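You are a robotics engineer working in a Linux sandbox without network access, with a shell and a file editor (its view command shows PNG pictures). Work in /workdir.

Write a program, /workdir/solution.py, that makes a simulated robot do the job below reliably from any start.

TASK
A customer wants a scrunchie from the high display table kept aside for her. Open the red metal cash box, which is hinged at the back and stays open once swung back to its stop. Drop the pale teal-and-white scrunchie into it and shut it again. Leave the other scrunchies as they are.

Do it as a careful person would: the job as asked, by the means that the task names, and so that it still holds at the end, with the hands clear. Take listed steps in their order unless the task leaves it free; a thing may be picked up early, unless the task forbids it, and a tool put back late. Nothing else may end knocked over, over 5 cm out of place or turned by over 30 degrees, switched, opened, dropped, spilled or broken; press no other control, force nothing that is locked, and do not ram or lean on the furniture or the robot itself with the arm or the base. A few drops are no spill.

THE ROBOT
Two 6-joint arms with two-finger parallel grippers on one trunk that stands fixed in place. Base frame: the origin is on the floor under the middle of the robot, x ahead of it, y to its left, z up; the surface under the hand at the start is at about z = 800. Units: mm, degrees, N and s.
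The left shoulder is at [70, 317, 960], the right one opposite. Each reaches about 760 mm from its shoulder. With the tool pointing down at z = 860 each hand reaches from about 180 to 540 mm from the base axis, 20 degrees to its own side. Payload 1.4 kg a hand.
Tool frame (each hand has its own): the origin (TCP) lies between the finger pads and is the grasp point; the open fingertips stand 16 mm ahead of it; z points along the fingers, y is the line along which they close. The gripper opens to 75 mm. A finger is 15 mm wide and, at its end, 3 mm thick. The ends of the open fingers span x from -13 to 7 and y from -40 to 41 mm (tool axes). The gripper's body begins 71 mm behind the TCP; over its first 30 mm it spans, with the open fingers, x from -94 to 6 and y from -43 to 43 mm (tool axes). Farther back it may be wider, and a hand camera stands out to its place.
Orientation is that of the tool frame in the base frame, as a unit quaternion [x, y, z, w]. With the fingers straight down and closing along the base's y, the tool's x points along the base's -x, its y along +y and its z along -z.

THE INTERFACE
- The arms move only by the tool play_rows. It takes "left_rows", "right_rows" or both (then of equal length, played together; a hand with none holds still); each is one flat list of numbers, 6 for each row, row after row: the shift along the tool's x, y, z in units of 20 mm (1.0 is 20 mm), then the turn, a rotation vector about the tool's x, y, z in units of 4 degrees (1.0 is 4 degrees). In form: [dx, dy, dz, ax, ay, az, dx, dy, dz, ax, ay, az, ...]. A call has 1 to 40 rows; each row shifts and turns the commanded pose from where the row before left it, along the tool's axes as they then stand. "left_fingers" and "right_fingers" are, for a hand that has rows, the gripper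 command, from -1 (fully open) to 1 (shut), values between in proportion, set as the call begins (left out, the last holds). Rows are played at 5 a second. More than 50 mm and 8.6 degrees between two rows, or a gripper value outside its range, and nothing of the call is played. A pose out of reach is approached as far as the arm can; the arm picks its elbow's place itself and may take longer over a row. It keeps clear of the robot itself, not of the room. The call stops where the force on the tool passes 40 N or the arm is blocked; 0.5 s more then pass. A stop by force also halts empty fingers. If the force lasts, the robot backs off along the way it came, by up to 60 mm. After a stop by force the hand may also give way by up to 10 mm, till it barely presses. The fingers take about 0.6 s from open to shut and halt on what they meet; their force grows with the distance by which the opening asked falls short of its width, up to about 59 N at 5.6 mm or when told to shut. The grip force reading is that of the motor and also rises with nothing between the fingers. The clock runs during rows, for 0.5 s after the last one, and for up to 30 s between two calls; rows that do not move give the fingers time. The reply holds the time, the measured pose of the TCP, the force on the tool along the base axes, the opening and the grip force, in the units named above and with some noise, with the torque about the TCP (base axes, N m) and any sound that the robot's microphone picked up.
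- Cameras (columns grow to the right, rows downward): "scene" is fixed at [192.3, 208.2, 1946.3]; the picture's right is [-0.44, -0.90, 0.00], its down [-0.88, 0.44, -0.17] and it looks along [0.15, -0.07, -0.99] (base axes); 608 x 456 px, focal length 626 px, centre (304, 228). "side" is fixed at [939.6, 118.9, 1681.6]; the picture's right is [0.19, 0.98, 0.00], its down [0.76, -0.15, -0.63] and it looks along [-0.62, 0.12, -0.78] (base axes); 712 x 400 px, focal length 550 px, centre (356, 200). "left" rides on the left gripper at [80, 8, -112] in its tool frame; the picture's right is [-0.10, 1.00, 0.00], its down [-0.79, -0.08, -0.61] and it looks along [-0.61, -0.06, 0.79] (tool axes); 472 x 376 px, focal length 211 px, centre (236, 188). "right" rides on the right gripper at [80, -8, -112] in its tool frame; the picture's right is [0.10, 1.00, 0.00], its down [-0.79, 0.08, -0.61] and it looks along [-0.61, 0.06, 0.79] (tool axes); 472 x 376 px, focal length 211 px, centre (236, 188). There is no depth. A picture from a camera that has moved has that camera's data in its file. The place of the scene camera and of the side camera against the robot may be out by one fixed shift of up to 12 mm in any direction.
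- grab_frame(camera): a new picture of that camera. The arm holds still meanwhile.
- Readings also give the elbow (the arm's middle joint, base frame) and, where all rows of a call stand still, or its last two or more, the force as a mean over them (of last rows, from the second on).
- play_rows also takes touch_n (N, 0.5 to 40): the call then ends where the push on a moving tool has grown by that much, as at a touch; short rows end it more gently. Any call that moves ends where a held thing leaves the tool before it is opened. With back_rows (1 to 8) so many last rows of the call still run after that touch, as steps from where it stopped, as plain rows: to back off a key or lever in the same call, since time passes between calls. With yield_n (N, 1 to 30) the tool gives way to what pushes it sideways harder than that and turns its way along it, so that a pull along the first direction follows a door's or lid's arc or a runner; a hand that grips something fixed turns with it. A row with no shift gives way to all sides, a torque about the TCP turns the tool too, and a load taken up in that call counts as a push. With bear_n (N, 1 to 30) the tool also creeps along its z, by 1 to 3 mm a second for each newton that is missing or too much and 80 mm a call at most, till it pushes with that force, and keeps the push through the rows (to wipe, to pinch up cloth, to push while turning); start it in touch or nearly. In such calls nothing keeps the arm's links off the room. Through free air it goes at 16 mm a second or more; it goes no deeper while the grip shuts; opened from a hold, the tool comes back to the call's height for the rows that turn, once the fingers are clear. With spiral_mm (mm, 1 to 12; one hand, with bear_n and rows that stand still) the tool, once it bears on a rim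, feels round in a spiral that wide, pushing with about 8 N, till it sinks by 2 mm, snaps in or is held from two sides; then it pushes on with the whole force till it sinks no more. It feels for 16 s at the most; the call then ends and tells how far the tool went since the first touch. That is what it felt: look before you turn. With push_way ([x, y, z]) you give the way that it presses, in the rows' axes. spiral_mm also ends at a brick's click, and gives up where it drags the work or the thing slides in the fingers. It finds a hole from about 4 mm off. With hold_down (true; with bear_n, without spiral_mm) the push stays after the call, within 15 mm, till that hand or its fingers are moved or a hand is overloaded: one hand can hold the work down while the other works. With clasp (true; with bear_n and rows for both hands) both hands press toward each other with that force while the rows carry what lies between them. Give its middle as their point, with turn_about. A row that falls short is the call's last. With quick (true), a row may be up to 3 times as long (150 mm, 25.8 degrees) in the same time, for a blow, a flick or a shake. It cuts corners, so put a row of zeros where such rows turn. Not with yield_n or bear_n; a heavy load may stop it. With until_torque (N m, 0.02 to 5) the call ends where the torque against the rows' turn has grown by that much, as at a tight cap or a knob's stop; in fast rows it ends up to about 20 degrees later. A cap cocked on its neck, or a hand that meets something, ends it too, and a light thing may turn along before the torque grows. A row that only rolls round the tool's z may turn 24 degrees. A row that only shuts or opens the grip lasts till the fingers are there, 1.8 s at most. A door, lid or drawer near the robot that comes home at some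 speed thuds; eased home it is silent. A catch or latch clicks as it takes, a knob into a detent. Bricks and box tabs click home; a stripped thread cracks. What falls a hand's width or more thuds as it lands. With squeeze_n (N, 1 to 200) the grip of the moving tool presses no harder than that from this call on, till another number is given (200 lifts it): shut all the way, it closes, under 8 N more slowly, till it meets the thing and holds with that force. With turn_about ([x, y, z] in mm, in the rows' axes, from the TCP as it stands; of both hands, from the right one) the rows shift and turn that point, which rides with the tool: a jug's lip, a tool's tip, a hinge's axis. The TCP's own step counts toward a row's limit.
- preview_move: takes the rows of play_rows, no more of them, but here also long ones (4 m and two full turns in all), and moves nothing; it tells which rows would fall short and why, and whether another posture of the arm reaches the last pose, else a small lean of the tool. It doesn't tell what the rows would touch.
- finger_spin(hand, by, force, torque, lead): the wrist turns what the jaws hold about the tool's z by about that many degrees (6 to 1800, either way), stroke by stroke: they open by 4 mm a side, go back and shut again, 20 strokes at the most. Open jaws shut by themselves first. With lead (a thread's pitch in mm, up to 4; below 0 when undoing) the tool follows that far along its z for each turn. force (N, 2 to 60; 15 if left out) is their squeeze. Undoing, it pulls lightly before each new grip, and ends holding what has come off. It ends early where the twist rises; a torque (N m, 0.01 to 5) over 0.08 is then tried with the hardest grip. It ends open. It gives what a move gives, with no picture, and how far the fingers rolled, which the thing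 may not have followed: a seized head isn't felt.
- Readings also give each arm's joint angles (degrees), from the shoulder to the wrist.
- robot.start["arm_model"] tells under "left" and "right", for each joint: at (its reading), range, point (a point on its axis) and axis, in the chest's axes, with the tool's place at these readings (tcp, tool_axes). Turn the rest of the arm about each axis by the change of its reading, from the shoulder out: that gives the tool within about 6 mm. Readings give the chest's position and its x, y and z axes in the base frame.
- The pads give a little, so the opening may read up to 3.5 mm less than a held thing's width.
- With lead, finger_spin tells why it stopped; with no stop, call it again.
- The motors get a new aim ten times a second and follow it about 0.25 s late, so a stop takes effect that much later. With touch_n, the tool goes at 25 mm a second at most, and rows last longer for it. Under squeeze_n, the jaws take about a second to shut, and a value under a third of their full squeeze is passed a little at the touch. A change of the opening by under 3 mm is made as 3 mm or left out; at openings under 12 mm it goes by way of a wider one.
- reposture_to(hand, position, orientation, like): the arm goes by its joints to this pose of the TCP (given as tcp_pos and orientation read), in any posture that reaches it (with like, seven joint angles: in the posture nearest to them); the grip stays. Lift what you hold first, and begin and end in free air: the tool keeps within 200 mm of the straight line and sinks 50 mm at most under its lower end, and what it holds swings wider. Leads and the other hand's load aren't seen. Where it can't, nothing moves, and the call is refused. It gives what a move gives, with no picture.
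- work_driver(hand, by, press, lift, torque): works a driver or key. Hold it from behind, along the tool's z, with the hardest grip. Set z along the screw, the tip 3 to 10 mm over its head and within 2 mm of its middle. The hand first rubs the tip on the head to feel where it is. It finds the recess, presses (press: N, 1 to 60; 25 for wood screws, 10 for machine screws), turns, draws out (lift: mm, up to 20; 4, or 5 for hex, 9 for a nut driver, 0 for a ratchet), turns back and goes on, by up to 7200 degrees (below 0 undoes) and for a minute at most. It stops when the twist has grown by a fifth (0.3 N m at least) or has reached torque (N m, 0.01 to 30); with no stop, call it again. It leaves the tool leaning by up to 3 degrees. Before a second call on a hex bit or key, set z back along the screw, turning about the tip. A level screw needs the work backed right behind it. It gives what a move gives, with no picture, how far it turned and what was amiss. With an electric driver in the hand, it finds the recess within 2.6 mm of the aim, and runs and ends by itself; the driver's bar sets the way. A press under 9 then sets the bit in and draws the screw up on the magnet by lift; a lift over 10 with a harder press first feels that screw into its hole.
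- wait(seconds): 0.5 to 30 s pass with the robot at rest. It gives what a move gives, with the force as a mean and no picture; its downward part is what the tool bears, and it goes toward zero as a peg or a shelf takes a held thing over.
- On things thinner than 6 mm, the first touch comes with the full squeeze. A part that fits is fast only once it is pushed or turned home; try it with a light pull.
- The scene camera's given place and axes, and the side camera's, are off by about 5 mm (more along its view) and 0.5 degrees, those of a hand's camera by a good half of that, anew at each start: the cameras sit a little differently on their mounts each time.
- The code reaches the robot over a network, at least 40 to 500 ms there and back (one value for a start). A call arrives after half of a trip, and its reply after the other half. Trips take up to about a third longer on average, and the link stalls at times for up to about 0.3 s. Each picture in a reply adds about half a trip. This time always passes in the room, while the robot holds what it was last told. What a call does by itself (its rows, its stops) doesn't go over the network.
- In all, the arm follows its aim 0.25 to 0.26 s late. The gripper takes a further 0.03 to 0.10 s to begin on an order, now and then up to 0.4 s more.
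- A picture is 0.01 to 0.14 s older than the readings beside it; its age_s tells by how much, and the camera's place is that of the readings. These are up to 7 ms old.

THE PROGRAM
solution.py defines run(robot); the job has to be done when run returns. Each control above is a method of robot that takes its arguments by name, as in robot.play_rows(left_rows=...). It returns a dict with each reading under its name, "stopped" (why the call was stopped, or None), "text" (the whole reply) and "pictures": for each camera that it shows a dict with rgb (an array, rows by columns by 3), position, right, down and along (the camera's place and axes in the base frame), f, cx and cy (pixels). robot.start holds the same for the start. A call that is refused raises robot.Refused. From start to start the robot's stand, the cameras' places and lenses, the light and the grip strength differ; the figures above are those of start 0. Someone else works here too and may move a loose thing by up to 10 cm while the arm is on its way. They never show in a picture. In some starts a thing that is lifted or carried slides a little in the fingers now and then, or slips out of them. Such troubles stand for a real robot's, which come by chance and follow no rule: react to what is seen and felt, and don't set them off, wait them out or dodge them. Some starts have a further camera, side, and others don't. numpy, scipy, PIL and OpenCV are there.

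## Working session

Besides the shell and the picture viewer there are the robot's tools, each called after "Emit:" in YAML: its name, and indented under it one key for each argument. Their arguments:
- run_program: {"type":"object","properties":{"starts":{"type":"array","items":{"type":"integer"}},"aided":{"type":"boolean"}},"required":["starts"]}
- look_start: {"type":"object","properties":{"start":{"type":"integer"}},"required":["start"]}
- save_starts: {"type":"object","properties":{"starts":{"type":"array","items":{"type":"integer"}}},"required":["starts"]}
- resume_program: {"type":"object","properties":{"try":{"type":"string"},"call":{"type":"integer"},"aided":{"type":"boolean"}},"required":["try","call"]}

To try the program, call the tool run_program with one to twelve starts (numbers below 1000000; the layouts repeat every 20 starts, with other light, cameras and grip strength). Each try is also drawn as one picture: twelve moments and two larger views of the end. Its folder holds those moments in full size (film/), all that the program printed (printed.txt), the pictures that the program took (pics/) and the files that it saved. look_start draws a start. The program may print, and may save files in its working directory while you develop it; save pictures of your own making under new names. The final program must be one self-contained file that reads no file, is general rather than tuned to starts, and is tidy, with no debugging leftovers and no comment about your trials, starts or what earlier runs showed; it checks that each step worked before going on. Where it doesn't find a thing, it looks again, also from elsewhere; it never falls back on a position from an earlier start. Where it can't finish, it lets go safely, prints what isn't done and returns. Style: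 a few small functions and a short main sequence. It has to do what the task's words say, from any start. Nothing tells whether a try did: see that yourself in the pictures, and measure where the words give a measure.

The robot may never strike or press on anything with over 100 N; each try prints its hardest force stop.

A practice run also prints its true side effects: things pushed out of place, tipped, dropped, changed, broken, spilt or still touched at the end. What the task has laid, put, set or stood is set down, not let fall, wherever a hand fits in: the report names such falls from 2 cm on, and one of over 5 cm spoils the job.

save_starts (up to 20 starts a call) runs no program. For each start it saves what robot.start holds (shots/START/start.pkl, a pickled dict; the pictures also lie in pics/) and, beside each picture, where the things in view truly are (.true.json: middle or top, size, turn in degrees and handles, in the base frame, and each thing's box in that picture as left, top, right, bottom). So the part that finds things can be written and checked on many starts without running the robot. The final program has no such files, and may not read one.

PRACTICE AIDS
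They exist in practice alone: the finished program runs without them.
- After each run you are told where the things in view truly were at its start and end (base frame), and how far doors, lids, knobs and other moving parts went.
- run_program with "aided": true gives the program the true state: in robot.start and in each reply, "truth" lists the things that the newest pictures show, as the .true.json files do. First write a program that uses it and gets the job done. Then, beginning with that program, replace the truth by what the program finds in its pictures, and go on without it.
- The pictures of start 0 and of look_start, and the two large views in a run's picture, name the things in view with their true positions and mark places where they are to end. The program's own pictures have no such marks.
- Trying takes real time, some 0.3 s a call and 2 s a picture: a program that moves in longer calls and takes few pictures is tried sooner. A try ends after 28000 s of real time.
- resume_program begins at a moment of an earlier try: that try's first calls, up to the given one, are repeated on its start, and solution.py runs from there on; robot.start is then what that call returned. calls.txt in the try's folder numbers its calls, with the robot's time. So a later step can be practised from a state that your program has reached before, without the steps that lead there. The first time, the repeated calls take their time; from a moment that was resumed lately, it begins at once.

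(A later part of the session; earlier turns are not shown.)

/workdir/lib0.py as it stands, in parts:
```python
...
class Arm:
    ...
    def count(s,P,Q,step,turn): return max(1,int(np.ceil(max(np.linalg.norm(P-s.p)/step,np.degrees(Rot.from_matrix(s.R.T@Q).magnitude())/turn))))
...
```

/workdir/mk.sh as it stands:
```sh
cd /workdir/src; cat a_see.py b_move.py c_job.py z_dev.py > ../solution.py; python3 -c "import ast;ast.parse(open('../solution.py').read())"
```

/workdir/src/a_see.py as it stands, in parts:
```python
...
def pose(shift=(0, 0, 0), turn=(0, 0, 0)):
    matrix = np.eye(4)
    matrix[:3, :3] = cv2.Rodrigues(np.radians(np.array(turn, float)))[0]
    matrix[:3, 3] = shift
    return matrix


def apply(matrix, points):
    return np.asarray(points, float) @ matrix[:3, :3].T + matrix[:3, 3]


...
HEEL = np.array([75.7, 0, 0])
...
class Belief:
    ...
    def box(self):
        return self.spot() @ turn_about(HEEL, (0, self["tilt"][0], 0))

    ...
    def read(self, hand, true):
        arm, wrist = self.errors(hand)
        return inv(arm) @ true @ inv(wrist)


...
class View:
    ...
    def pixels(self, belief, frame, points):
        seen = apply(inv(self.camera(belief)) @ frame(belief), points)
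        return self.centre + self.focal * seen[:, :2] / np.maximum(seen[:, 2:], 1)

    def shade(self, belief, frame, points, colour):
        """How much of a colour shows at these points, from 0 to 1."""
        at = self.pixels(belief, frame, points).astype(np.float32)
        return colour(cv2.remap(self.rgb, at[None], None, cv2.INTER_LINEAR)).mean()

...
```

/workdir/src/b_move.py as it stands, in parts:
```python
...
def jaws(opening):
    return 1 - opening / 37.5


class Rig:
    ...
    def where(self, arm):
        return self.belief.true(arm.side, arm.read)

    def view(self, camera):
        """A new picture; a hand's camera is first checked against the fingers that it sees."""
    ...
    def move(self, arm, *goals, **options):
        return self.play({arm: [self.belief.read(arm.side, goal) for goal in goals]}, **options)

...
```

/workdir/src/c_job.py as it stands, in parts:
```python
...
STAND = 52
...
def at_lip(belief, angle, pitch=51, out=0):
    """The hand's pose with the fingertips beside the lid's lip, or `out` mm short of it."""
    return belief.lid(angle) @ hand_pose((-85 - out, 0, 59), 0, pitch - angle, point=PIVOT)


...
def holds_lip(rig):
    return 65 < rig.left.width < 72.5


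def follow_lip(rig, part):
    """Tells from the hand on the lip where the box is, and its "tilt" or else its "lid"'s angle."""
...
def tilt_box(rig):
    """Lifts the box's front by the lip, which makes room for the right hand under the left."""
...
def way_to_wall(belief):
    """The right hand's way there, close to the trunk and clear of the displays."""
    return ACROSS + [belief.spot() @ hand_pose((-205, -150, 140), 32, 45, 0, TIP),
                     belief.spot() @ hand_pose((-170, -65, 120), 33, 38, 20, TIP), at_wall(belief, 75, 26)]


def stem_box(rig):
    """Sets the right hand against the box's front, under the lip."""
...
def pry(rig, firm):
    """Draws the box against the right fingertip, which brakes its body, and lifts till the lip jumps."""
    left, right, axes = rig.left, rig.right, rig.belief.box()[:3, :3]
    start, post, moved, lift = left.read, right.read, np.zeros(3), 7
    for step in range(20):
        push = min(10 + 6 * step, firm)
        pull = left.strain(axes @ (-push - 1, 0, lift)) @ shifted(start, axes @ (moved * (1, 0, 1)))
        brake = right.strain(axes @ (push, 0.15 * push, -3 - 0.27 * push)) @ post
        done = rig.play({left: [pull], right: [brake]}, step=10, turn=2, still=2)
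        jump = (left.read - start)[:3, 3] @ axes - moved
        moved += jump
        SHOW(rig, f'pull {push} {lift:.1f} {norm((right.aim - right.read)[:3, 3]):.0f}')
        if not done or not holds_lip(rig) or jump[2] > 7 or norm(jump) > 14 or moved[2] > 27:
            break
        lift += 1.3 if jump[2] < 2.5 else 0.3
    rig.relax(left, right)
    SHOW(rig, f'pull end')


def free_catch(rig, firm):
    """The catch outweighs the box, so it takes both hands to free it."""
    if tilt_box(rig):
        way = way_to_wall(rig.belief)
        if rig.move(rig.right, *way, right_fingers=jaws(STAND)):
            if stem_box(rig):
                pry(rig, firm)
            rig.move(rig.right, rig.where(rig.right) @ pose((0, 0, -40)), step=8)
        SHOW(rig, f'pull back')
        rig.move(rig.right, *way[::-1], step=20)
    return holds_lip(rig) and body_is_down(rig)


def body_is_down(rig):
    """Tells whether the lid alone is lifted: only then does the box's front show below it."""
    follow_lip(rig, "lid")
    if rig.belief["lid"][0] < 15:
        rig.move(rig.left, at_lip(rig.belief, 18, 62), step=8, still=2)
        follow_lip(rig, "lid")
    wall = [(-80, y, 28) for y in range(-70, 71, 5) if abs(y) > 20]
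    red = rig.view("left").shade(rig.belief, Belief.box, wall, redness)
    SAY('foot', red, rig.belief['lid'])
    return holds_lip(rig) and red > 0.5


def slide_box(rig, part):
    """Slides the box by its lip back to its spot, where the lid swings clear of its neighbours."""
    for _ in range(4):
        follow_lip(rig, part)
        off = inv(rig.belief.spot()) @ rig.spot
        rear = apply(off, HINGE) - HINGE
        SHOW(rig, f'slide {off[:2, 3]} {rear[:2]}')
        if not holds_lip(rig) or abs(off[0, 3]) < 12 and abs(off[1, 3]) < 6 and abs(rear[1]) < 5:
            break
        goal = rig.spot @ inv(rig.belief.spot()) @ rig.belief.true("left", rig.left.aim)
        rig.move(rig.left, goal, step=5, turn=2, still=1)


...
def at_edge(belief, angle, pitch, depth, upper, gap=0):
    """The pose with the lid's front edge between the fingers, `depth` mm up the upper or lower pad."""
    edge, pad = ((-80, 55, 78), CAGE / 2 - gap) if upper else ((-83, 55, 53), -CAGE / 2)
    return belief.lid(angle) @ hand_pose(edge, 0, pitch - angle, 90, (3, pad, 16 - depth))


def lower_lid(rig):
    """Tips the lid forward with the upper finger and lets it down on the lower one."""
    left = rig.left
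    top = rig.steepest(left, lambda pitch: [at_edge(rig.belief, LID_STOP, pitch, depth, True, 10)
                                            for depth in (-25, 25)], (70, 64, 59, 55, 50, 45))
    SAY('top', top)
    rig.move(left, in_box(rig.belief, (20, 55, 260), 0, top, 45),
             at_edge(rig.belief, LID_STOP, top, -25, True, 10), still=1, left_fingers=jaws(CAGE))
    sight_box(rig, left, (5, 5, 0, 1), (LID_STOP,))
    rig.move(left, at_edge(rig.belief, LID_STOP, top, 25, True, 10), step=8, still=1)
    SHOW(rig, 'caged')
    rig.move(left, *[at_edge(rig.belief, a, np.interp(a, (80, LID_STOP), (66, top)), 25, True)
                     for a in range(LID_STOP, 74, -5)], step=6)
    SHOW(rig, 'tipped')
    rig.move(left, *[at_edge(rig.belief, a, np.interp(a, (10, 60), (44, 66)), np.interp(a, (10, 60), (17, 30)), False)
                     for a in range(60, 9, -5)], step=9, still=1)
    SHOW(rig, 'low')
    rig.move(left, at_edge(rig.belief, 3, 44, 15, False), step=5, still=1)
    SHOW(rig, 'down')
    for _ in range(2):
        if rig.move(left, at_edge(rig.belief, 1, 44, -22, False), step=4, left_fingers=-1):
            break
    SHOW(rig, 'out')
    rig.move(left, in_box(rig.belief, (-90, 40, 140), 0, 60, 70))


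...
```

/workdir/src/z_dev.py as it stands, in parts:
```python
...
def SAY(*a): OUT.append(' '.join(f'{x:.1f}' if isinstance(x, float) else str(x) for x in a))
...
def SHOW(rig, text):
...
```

```bash
cd /workdir; cp src/c_job.py src/c_job_v8.py; cp src/b_move.py src/b_move_v8.py; for d in runs/050_*; do echo "== $d $(ls $d/pics | grep -c side.png) side"; grep -E '^(TRY|pinch|foot|swing|down|grip|lift|over|laid|in box|press|  ! )' $d/out.txt | grep -v 'fall short' | sed -E 's/ +/ /g; s/\[ /[/g; s/ box \[.*lid/ lid/' | cut -c1-130; grep '^pull' $d/out.txt | tail -4 | head -2| sed -E 's/ +/ /g; s/\[ /[/g; s/ r \[.* box/ box/' | cut -c1-140; done
```

```text
== runs/050_start10 3 side
TRY open the cash box
pinch 69.4 [-87.6 0.6 55.3]
 ! 23 right hand OOR: row 5 (row 5: the arm would meet the robot's body; short by 7.0 mm and 1.0 degrees)
 ! 25 right hand OOR: row 2 (row 2: the arm would meet the robot's body; short by 16.0 mm and 2.0 degrees)
foot 1.0 [14.6]
swing 64 58 l [125. 0.1 219.7] F[-5.2 0.8 -1.6] w69.8 lid 105.0
TRY put the teal scrunchie into it
down [-1.2 -29.4 -10.7] [2.3 0.3 1.7]
grip 20.3
lift 14.4
over l [-8.3 -20.7 54. ] F[-0.4 -1.2 1.4] w14.4 lid 105.0
laid l [-1.8 -20.4 22.4] F[-3.5 1.6 0.7] w14.4 lid 105.0
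in box [22.8 10.7 4.6]
TRY shut the cash box
 ! 73 heard: click
down l [-49.4 58.9 86. ] F[-8.7 -0.8 11.8] w62.0 lid -0.0
pull back l [-92.6 0.1 52.4] F[-2.2 -0.6 -3.8] w69.8 h1p54 box [-1.2 0.2 0.8] 0.0 0 lid 10.6
== runs/050_start11 3 side
TRY open the cash box
pinch 69.6 [-88. -0.5 56. ]
foot 1.0 [20.2]
swing 70 64 l [130.3 1.5 220.4] F[3. -1. 3.8] w69.6 lid 105.0
TRY put the teal scrunchie into it
down [-0.3 -28. -9.9] [4.7 2.2 1.2]
grip 18.7
lift 15.1
over l [-3.6 -22.3 53.9] F[-3.2 1.5 2.2] w14.4 lid 105.0
laid l [0.9 -21.1 22. ] F[-0.4 -0.2 1.9] w14.4 lid 105.0
in box [8.5 6.2 17. ]
TRY shut the cash box
down l [-54.5 58.7 73.6] F[-2.4 1.5 5.3] w62.4 lid 3.7
 ! 83 heard: click
pull 23 9.5 105 l [-105.1 -1.9 75.6] F[20.8 0.3 -5. ] w69.8 h-1p60 box [17.7 1.3 13.1] 0.0 6 lid 16.8
pull 23 9.8 105 l [-110.4 -1.8 81.7] F[19.3 0.2 -4. ] w69.8 h-0p61 box [17.3 1.1 21.2] -1.0 12 lid 19.4
== runs/050_start13 3 side
TRY open the cash box
pinch 69.5 [-88.5 1.4 56.4]
foot 1.0 [17.7]
swing 70 58 l [131.1 2. 222.8] F[3.1 -1. 4.7] w69.5 lid 105.0
TRY put the teal scrunchie into it
down [-1.8 -27.6 -9. ] [4.7 2.4 2.9]
grip 21.7
lift 16.3
over l [-3.6 -20.5 56.2] F[-0.4 -0.5 2.8] w15.2 lid 105.0
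laid l [0.8 -20.2 23. ] F[-0.4 -1.4 1.9] w15.2 lid 105.0
in box [6.8 6.7 16.9]
TRY shut the cash box
down l [-52. 60.9 78.7] F[-4.4 2. 3.3] w63.5 lid 4.1
 ! 89 heard: click
pull 23 11.2 94 l [-103. -3.7 66.3] F[20.5 0. -6.3] w69.9 h-1p61 box [23.3 -1.3 7. ] 0.0 1 lid 13.7
pull 23 11.5 93 l [-104.6 -3.8 73.7] F[20.6 0.2 -5.4] w69.9 h-1p61 box [24. -0.5 10.1] 0.0 4 lid 16.4
== runs/050_start14 3 side
TRY open the cash box
pinch 69.7 [-87.9 0.8 54.8]
foot 1.0 [14.5]
swing 64 52 l [128. -2.2 218.9] F[1.5 -0.2 2.8] w69.7 lid 105.0
TRY put the teal scrunchie into it
down [-0.8 -28.2 -14.3] [6. 1.9 1.7]
grip 22.1
lift 16.6
over l [-7.9 -21. 53.9] F[-0.2 -0.2 1. ] w15.9 lid 105.0
laid l [-0.5 -19.5 22.6] F[-0.5 0.4 1.7] w15.6 lid 105.0
in box [6.4 11. 17.8]
TRY shut the cash box
 ! 74 heard: click
down l [-58.4 58.9 69.3] F[-4.2 0.2 5.4] w61.9 lid -0.0
pull back l [-92.1 0. 52.2] F[-2.3 0.7 -3.4] w69.7 h1p54 box [-0.2 0. 1. ] 0.0 0 lid 10.3
== runs/050_start8 3 side
TRY open the cash box
pinch 69.6 [-84.2 -0.1 58.5]
foot 1.0 [17.8]
swing 70 58 l [129.7 4.5 219.2] F[-1.2 2.2 0.4] w69.6 lid 104.3
TRY put the teal scrunchie into it
down [-1.3 -28.5 -13.5] [4.6 1.5 1.7]
grip 23.4
lift 18.2
over l [-4.1 -21.9 52.8] F[-1.5 1.8 1.1] w15.5 lid 105.0
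laid l [-0.7 -23.1 21.7] F[-1.4 0.4 2.9] w15.2 lid 105.0
in box [5.6 3.1 16.1]
TRY shut the cash box
down l [-55.5 56.6 70. ] F[-2.1 1.1 5.3] w62.0 lid 3.6
 ! 87 heard: click
pull 23 11.2 103 l [-101.2 -3.6 66.1] F[19.9 0.6 -6.1] w69.6 h-1p59 box [22.2 -1.9 6.9] 0.0 2 lid 12.9
pull 23 11.5 103 l [-102.6 -3.8 73.3] F[20.1 0.5 -6.1] w69.6 h-1p59 box [22.5 -2. 11. ] -1.0 5 lid 15.6
== runs/050_start9 3 side
TRY open the cash box
pinch 69.9 [-86.8 0.7 55.8]
foot 1.0 [20.]
 ! 45 stopped in row 39 (left hand): the held thing left the tool; the commanded pose is now the measured 
swing 70 64 l [108.3 -0.4 221.5] F[-1.5 0.3 -0.9] w22.2 lid 105.0
TRY put the teal scrunchie into it
down [0.3 -28.2 -11.9] [4.8 2.3 1.7]
grip 20.7
lift 17.1
over l [-0.2 -20.7 55.4] F[0. 0.1 2.8] w14.4 lid 105.0
laid l [1.7 -21.4 23.4] F[-2.1 0.5 1.5] w14.4 lid 105.0
in box [8.2 5.9 16.8]
TRY shut the cash box
down l [-51.4 56.4 79.7] F[-6.1 -0.1 9.2] w62.1 lid 2.0
 ! 80 heard: click
pull 23 9.5 96 l [-107.6 -1.1 76.1] F[20.1 0.1 -4. ] w69.9 h0p60 box [55.7 2.2 24.9] -1.0 11 lid 18.5
pull 23 9.8 86 l [-145.7 0.7 76.7] F[10.6 -0.7 -1.9] w69.9 h1p67 box [28. 1.6 30.2] -2.0 19 lid 21.1
```

```bash
cd /workdir; for s in 8 9 10 11 13 14; do echo "== $s"; sed -n '/^pinch/,/^foot/p' runs/050_start$s/out.txt | grep -v '  fit' | sed -E 's/ +/ /g; s/\[ /[/g; s/ r \[.* box/ box/' | cut -c1-125; done
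```

```text
== 8
pinch 69.6 [-84.2 -0.1 58.5]
tilt [18.8 2.4 2.7] l [-92.2 0. 52.2] F[-6. 1.7 -6.5] w69.6 box [2.4 1.3 11.6] 0.0 8 lid 0.1
tilt [14.8 0.8 2.9] l [-92.3 0. 52.5] F[-8.6 3.6 -6.6] w69.6 box [6.5 1.6 12.2] -1.0 8 lid 0.1
tilt [3.9 0.4 2.4] l [-92.3 0. 52.4] F[-6.6 2.4 -6.8] w69.6 box [17.1 -0.3 14.1] -1.0 8 lid 0.1
stem0 l [-92.3 0. 52.5] F[-5.1 1. -5.8] w69.6 h1p59 box [17.1 -0.2 14.1] -1.0 8 lid 0.1
servo [1.5 0.6 -4.5] [0. 0. 0.]
servo [0.5 -0.3 -1.3] [0.4 0.5 -3. ]
stem1 l [-91.9 -0.1 52.8] F[-5.5 1.5 -6.3] w69.6 h2p59 box [17.1 -0.2 14.1] -1.0 8 lid 0.1
stem2 l [-91.3 -0. 53.1] F[-4.3 1.7 -5.8] w69.6 h1p59 box [17.1 -0.2 14.1] -1.0 8 lid 0.1
stem3 l [-90.2 -0.2 53.4] F[-4.7 2.1 -5.6] w69.6 h2p59 box [18.1 -0.4 14.3] -1.0 8 lid 0.1
pull 10 7.0 60 l [-95.6 -1.5 52.4] F[10.3 -0.4 -4.9] w69.6 h1p60 box [17.9 -0.4 15.3] -1.0 8 lid 0.1
pull 16 8.3 79 l [-97.9 -1.4 52.1] F[21.6 -2.6 -6. ] w69.6 h1p60 box [16.9 -0.2 15.1] -1.0 8 lid 0.2
pull 22 9.6 100 l [-99.8 -1.8 54.2] F[25.7 -1.8 -7.5] w69.6 h1p60 box [16.8 -0.2 16.1] -1.0 9 lid 0.2
pull 23 10.9 103 l [-100.4 -3.8 59.9] F[23.3 0.5 -5.9] w69.6 h-1p59 box [21.5 -1.7 4.7] 0.0 0 lid 10.6
pull 23 11.2 103 l [-101.2 -3.6 66.1] F[19.9 0.6 -6.1] w69.6 h-1p59 box [22.2 -1.9 6.9] 0.0 2 lid 12.9
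pull 23 11.5 103 l [-102.6 -3.8 73.3] F[20.1 0.5 -6.1] w69.6 h-1p59 box [22.5 -2. 11. ] -1.0 5 lid 15.6
pull end l [-92.1 -4.2 78.5] F[0.6 3.5 -1.7] w69.6 h-1p57 box [22.5 -1.9 4.9] 0.0 0 lid 16.4
pull back l [-92.3 -4.3 78.4] F[0.4 2.7 -2. ] w69.6 h-1p57 box [22.5 -1.9 4.9] 0.0 0 lid 16.4
foot 1.0 [17.8]
== 9
pinch 69.9 [-86.8 0.7 55.8]
tilt [29.2 2.6 4. ] l [-92.4 0. 52.6] F[-6.5 2.6 -7.2] w69.9 box [26.7 3.1 16.4] -2.0 8 lid 0.1
tilt [7.4 -0.1 2.3] l [-92.4 0. 52.5] F[-6.7 3.4 -6.8] w69.9 box [47.2 1.5 20.3] -1.0 9 lid 0.1
stem0 l [-92.4 0. 52.5] F[-4.9 1.6 -6. ] w69.9 h2p61 box [47. 1.5 21.4] -1.0 9 lid 0.1
servo [0.1 -0.4 -3. ] [0. 0. 0.]
stem1 l [-92.1 -0.2 52.6] F[-5.4 1.8 -5.8] w69.9 h2p61 box [48. 1.6 21.5] -1.0 9 lid 0.1
stem2 l [-91. -0.4 52.8] F[-4.5 2. -5.5] w69.9 h2p60 box [48.2 2.5 21.6] -1.0 9 lid 0.1
stem3 l [-89.6 -0.2 53.4] F[-4.3 1. -6. ] w69.9 h2p60 box [50.1 2.2 21.9] -1.0 9 lid 0.1
pull 10 7.0 57 l [-94.4 -1.2 53.2] F[12.3 -2. -5.6] w69.9 h1p61 box [50.1 2.2 21.9] -1.0 10 lid 0.2
pull 16 8.3 75 l [-96.4 -1.5 57.4] F[18.1 -1.9 -4.3] w69.9 h1p60 box [55.2 2.7 10.6] -1.0 0 lid 10.7
pull 22 8.6 94 l [-98.2 -1.3 60.3] F[23.2 0.2 -4.9] w69.9 h0p60 box [55.2 2.7 10.6] -1.0 0 lid 11.8
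pull 23 8.9 96 l [-99.8 -2. 64.1] F[23.4 0.9 -5.1] w69.9 h1p60 box [55.7 1.5 12.7] -1.0 2 lid 13.3
pull 23 9.2 96 l [-101.6 -2. 69.5] F[22.6 -0.1 -5.1] w69.9 h0p60 box [55. 1.5 16.7] -1.0 5 lid 15.2
pull 23 9.5 96 l [-107.6 -1.1 76.1] F[20.1 0.1 -4. ] w69.9 h0p60 box [55.7 2.2 24.9] -1.0 11 lid 18.5
pull 23 9.8 86 l [-145.7 0.7 76.7] F[10.6 -0.7 -1.9] w69.9 h1p67 box [28. 1.6 30.2] -2.0 19 lid 21.1
pull end l [-117. -2.1 82. ] F[2.5 1.5 -4.5] w69.6 h1p60 box [33. 1.4 6.8] -1.0 0 lid 19.7
pull back l [-124.4 -1.7 79.8] F[6. -1.8 -1.6] w69.6 h0p62 box [25.3 2.7 5.4] -1.0 0 lid 19.1
foot 1.0 [20.]
== 10
pinch 69.4 [-87.6 0.6 55.3]
tilt [10.9 1.5 -2.6] l [-92.1 0. 52.1] F[-2.8 -0.7 -4.8] w69.8 box [-0.2 0. 1. ] 0.0 0 lid 10.5
stem0 l [-92.1 0. 52.1] F[-2.7 -1. -4.4] w69.8 h1p54 box [-1.2 0.2 0.8] 0.0 0 lid 10.6
 ! 23 right hand OOR: row 5 (row 5: the arm would meet the robot's body; short by 7.0 mm and 1.0 degrees)
stem1 l [-92.6 0.1 52.3] F[-2.6 -1.5 -3.4] w69.8 h1p54 box [-1.2 0.2 0.8] 0.0 0 lid 10.6
pull back l [-92.6 0.1 52.4] F[-2.2 -0.6 -3.8] w69.8 h1p54 box [-1.2 0.2 0.8] 0.0 0 lid 10.6
 ! 25 right hand OOR: row 2 (row 2: the arm would meet the robot's body; short by 16.0 mm and 2.0 degrees)
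foot 1.0 [14.6]
== 11
pinch 69.6 [-88. -0.5 56. ]
tilt [21.6 2. 2. ] l [-92.2 0. 52.3] F[-6. 1.5 -6.6] w69.8 box [3. 1. 13.7] -1.0 9 lid 0.1
tilt [11.7 0.6 3. ] l [-92.3 0. 52.5] F[-6.6 2.1 -6.4] w69.8 box [13.1 0.3 14.4] -1.0 9 lid 0.1
stem0 l [-92.3 0. 52.5] F[-5.3 1.6 -6.5] w69.8 h2p60 box [13.1 0.3 14.4] -1.0 9 lid 0.1
servo [0.7 -1.2 0.6] [0. 0. 0.]
stem1 l [-91.7 -0. 52.8] F[-5.5 1.9 -5.6] w69.8 h2p60 box [13.1 0.1 14.4] -1.0 9 lid 0.1
stem2 l [-91.6 0. 52.9] F[-4. 1.7 -4.1] w69.8 h2p60 box [13.1 0.1 14.4] -1.0 9 lid 0.1
stem3 l [-91.2 0.2 53. ] F[-4.3 2. -5.8] w69.8 h2p60 box [13.1 0.1 14.4] -1.0 9 lid 0.1
pull 10 7.0 62 l [-96.9 -1.7 52.5] F[12.8 -4.7 -4.1] w69.8 h1p61 box [13.1 0.1 14.4] -1.0 9 lid 0.2
pull 16 8.3 82 l [-98.2 -2. 58.9] F[17.2 -1.6 -3.9] w69.8 h0p61 box [18. 0.5 4.1] -1.0 0 lid 10.8
pull 22 8.6 103 l [-100.3 -2.6 62.1] F[21.4 -0. -5.6] w69.8 h-0p61 box [18. 0.5 4.1] -1.0 1 lid 12.0
pull 23 8.9 105 l [-101.8 -2.4 65.5] F[22.7 -0.3 -5.6] w69.8 h-0p61 box [17.5 0.5 7. ] -1.0 2 lid 13.1
pull 23 9.2 105 l [-103.3 -2.3 70.4] F[22.8 -0.8 -3.7] w69.8 h-1p60 box [18.2 1.3 10.2] 0.0 4 lid 14.8
pull 23 9.5 105 l [-105.1 -1.9 75.6] F[20.8 0.3 -5. ] w69.8 h-1p60 box [17.7 1.3 13.1] 0.0 6 lid 16.8
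pull 23 9.8 105 l [-110.4 -1.8 81.7] F[19.3 0.2 -4. ] w69.8 h-0p61 box [17.3 1.1 21.2] -1.0 12 lid 19.4
pull end l [-108.4 -0.8 83.4] F[-0.4 0.9 0. ] w69.6 h0p60 box [1.5 3.7 1.3] 0.0 0 lid 19.3
pull back l [-108.5 -0.8 83.4] F[1. 0.5 -0.6] w69.6 h0p60 box [1.5 3.7 1.3] 0.0 0 lid 19.3
foot 1.0 [20.2]
== 13
pinch 69.5 [-88.5 1.4 56.4]
tilt [19. 1.3 1.9] l [-92.2 0. 52.3] F[-4.9 0.2 -6.7] w69.9 box [2.9 1. 13.7] -1.0 10 lid 0.1
tilt [15.5 -0.6 3.5] l [-92.4 0. 52.6] F[-8.1 2.7 -4.9] w69.9 box [6.4 1.5 13.2] -1.0 9 lid 0.1
tilt [2.1 -0.2 2.9] l [-92.4 0. 52.6] F[-6.6 2.5 -6.1] w69.9 box [18.9 -1. 15.3] -1.0 9 lid 0.1
stem0 l [-92.4 0. 52.6] F[-4.9 2.2 -5.3] w69.9 h2p61 box [18.7 -1. 16.4] -1.0 9 lid 0.1
servo [4.2 -2.2 -3.3] [0. 0. 0.]
servo [-0.8 1.5 -1.1] [2.6 -1. -2.6]
stem1 l [-92.2 -0. 53. ] F[-5.4 1.8 -5.1] w69.9 h2p61 box [18.7 -0.8 16.4] -1.0 9 lid 0.1
stem2 l [-92.1 -0. 53. ] F[-5.5 -0.1 -5.2] w69.9 h2p61 box [18.7 -0.8 16.4] -1.0 9 lid 0.1
stem3 l [-92.1 -0. 53.1] F[-4.6 1. -4.1] w69.9 h2p61 box [18.7 -0.8 16.4] -1.0 9 lid 0.1
pull 10 7.0 54 l [-97.8 -1.7 52.8] F[9.7 -0.6 -6.5] w69.9 h2p62 box [18.7 -0.8 16.4] -1.0 10 lid 0.2
pull 16 8.3 72 l [-100.4 -2.1 53.5] F[20.5 -1.7 -7.5] w69.9 h1p62 box [17.6 -0.6 17.2] -1.0 10 lid 0.2
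pull 22 9.6 91 l [-102.1 -2.4 54.9] F[27. -2.6 -7.7] w69.9 h1p62 box [17.4 -0.6 18.2] 0.0 10 lid 0.2
pull 23 10.9 94 l [-102.1 -3.5 60.3] F[25.4 -2.2 -7.2] w69.9 h-0p61 box [22.9 -0.2 4.9] 0.0 0 lid 11.6
pull 23 11.2 94 l [-103. -3.7 66.3] F[20.5 0. -6.3] w69.9 h-1p61 box [23.3 -1.3 7. ] 0.0 1 lid 13.7
pull 23 11.5 93 l [-104.6 -3.8 73.7] F[20.6 0.2 -5.4] w69.9 h-1p61 box [24. -0.5 10.1] 0.0 4 lid 16.4
pull end l [-93.9 -3.8 78.7] F[-2. 1.5 -1.9] w69.9 h-1p58 box [23.8 -0.4 5. ] 0.0 0 lid 17.3
pull back l [-94. -3.7 78.6] F[-0.7 1.5 -2.6] w69.9 h-1p58 box [23.8 -0.4 5. ] 0.0 0 lid 17.3
foot 1.0 [17.7]
== 14
pinch 69.7 [-87.9 0.8 54.8]
tilt [11.5 1.7 -2.6] l [-92.1 0. 52.1] F[-4.2 0.3 -4.5] w69.7 box [-0.2 0. 1. ] 0.0 0 lid 10.2
stem0 l [-92.1 0. 52.1] F[-3. -0.8 -3.4] w69.7 h1p54 box [-0.2 0. 1. ] 0.0 0 lid 10.2
stem1 l [-92.1 0. 52.1] F[-3. -0.8 -3.4] w69.7 h1p54 box [-0.2 0. 1. ] 0.0 0 lid 10.2
pull back l [-92.1 0. 52.2] F[-2.3 0.7 -3.4] w69.7 h1p54 box [-0.2 0. 1. ] 0.0 0 lid 10.3
foot 1.0 [14.5]
```

```bash
cd /workdir; for s in 8 9 10 11 13 14; do echo "== $s"; sed -n '/^TRY shut/,$p' runs/050_start$s/out.txt | grep -v 'fall short' | sed -E 's/ +/ /g; s/\[ /[/g; s/ box \[.*lid/ lid/' | cut -c1-125 | head -10 | tail -9; done
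```

```text
== 8
top 70
 fit25 box left 0.50 [1.3] sh 0.85 tilt 0.0 lid 104.6/105.0 err [4.4 2.8 3. -0.2]
caged l [136.7 53.8 181.1] F[0.3 0.1 1.6] w62.0 lid 105.0
tipped l [48.6 54.9 179.6] F[4.3 -1.6 3. ] w62.0 lid 75.9
low l [-53.1 55.9 84.3] F[0.1 1.8 0.6] w62.4 lid 8.7
down l [-55.5 56.6 70. ] F[-2.1 1.1 5.3] w62.0 lid 3.6
 ! 87 heard: click
out l [-75.9 52.1 91.2] F[2.2 -0.6 -1.2] w74.9 lid -0.0
 fit26 box left 0.58 [1.5 0.7] sh 0.94 tilt 0.0 lid 0.2/-0.0 err [1.2 -1.6 3.3 0.2]
== 9
top 70
 fit21 box left 0.56 [1.3] sh 0.72 tilt 0.0 lid 104.3/105.0 err [-3.6 2.4 0.8 -0.9]
caged l [140.1 55. 174.1] F[2.6 -2.1 1.1] w62.4 lid 105.0
tipped l [49.9 54.3 182.3] F[3.5 -1.5 1.1] w62.4 lid 65.8
low l [-51. 56.6 87.3] F[-0.4 0.1 0.2] w62.4 lid 4.6
down l [-51.4 56.4 79.7] F[-6.1 -0.1 9.2] w62.1 lid 2.0
 ! 80 heard: click
out l [-76.9 56.4 90. ] F[0.9 0.5 -2.5] w75.0 lid -0.0
 fit22 box left 0.62 [1.3 0.7] sh 0.67 tilt 0.0 lid 0.3/-0.0 err [-1.5 3.3 1. -0.2]
== 10
top 70
 fit21 box left 0.41 [1.1] sh 0.68 tilt 0.0 lid 104.2/105.0 err [-5.9 2.6 -4.1 0.8]
caged l [142.7 51.7 184.9] F[-0.2 -0.8 1.3] w62.4 lid 105.0
tipped l [47.1 55.9 177.9] F[3.8 -0.4 0. ] w62.4 lid 55.5
 ! 73 heard: click
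low l [-53.9 58.6 86.2] F[-2.2 0.1 2.6] w62.4 lid -0.0
down l [-49.4 58.9 86. ] F[-8.7 -0.8 11.8] w62.0 lid -0.0
out l [-74.4 54.5 94. ] F[2.6 -2. -1. ] w74.9 lid -0.0
 fit22 box left 0.66 [1.6 0.7] sh 0.97 tilt -0.0 lid 0.4/-0.0 err [-3.4 6.1 -4.2 0.3]
== 11
top 70
 fit23 box left 0.59 [1.3] sh 0.74 tilt 0.0 lid 105.0/105.0 err [2.6 0.6 2.4 0.4]
caged l [138.8 54. 180.8] F[7.3 -3.2 3.3] w62.4 lid 105.0
tipped l [49.8 54.5 181.1] F[8.5 -1.9 2.6] w62.4 lid 76.1
low l [-52.5 57.7 86.7] F[1.4 0.1 -0.4] w62.4 lid 8.2
down l [-54.5 58.7 73.6] F[-2.4 1.5 5.3] w62.4 lid 3.7
 ! 83 heard: click
out l [-76.7 54.3 91.6] F[1.5 -0.6 -2.8] w74.9 lid -0.0
 fit24 box left 0.56 [1.2 0.6] sh 0.66 tilt 0.0 lid 0.5/-0.0 err [-0.4 -3.1 2.7 0.9]
== 13
top 70
 fit26 box left 0.54 [1.2] sh 0.64 tilt -0.0 lid 102.3/105.0 err [6.3 1.6 -1.1 -0.2]
caged l [137.6 54.3 173.2] F[4.1 -1.8 1.4] w61.9 lid 105.0
tipped l [50.1 56.1 181.9] F[5.2 -0.8 2.4] w61.9 lid 75.0
low l [-50.6 58.7 88.5] F[0. 0.1 0.1] w62.3 lid 8.0
down l [-52. 60.9 78.7] F[-4.4 2. 3.3] w63.5 lid 4.1
 ! 89 heard: click
out l [-75. 55.3 94.2] F[2.4 -3.1 0.1] w74.9 lid -0.0
 fit27 box left 0.61 [1.2 0.7] sh 0.57 tilt -0.0 lid 1.2/-0.0 err [6.5 -5.9 -0.6 1.4]
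== 14
top 64
 fit18 box left 0.50 [1.3] sh 0.79 tilt 0.0 lid 105.2/105.0 err [0.2 0.1 -1. -1.3]
caged l [142.1 54.2 183.4] F[-0.3 0.4 0.7] w61.6 lid 105.0
tipped l [49.3 56. 180.7] F[4.4 -0.6 1.9] w61.6 lid 74.9
low l [-55.1 57.6 79.9] F[2.1 -1.3 -1.7] w61.9 lid 4.4
 ! 74 heard: click
down l [-58.4 58.9 69.3] F[-4.2 0.2 5.4] w61.9 lid -0.0
out l [-74.7 54.5 93.7] F[4.2 -2. -0.9] w74.8 lid -0.0
 fit19 box left 0.64 [1.4 0.7] sh 0.82 tilt 0.0 lid -0.0/-0.0 err [0.7 0.3 -1.1 -0.8]
```

```bash
cd /workdir/src; python3 - <<'E'
s=open('c_job.py').read()
def rep(a,b,n=1):
    global s
    assert s.count(a)>=1,a
    s=s.replace(a,b) if n==0 else s.replace(a,b,n)
i=s.index("def free_catch"); j=s.index("def slide_box")
s=s[:i]+'''def free_catch(rig, firm):
    """A firm catch outweighs the box, and then it takes both hands to free it."""
    if tilt_box(rig) and not lid_is_free(rig):
        way = way_to_wall(rig.belief)
        if rig.move(rig.right, *way, right_fingers=jaws(STAND)):
            if stem_box(rig):
                pry(rig, firm)
            rig.move(rig.right, rig.where(rig.right) @ pose((0, 0, -40)), step=8)
        SHOW(rig, f'pull back')
        rig.move(rig.right, *way[::-1], step=20)
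    if not lid_is_free(rig):
        return False
    follow_lip(rig, "lid")
    rig.move(rig.left, at_lip(rig.belief, 22, 56), step=8, still=2)
    return lid_is_free(rig)


def lid_is_free(rig):
    """Tells whether the lid alone is lifted: only then does red show well below the lip."""
    feet = []
    for part in ("lid", "tilt"):
        follow_lip(rig, part)
        feet.append(apply(rig.belief.box(), [(-HEEL[0], y, 0) for y in range(20, 71, 5)]))
    red = rig.view("left").shade(rig.belief, np.mean(feet, 0), redness)
    SAY('foot', f'{red:.2f}', rig.belief['tilt'], TRUTH.get('cash box lid', {}).get('now'))
    return holds_lip(rig) and red > 0.5


'''+s[j:]
rep("or norm(jump) > 14 or moved[2] > 27:","or norm(jump) > 14 or moved[2] > 27 or lid_is_free(rig):")
rep("np.interp(a, (10, 60), (17, 30))","np.interp(a, (10, 60), (22, 30))")
rep("at_edge(rig.belief, 3, 44, 15, False)","at_edge(rig.belief, 4, 44, 18, False)")
open('c_job.py','w').write(s)
s=open('a_see.py').read()
rep('''    def shade(self, belief, frame, points, colour):
        """How much of a colour shows at these points, from 0 to 1."""
        at = self.pixels(belief, frame, points).astype(np.float32)''','''    def shade(self, belief, points, colour):
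        """How much of a colour shows at these points, from 0 to 1."""
        at = self.pixels(belief, lambda _: np.eye(4), points).astype(np.float32)''')
open('a_see.py','w').write(s)
E
cd ..; sh mk.sh; cat > tools/sm.sh <<'E'
for d in /workdir/runs/$1_*; do echo "== ${d##*/} side:$(ls $d/pics | grep -c side.png)"; grep -E "^(${2:-TRY|pinch|foot|swing|grip|in box|press|  ! })" $d/out.txt | grep -v 'fall short' | sed -E 's/ +/ /g; s/\[ /[/g; s/ r \[.* box/ box/' | cut -c1-${3:-110} | tr '\n' '|'; echo; done
E
```

```text
(no output)
```

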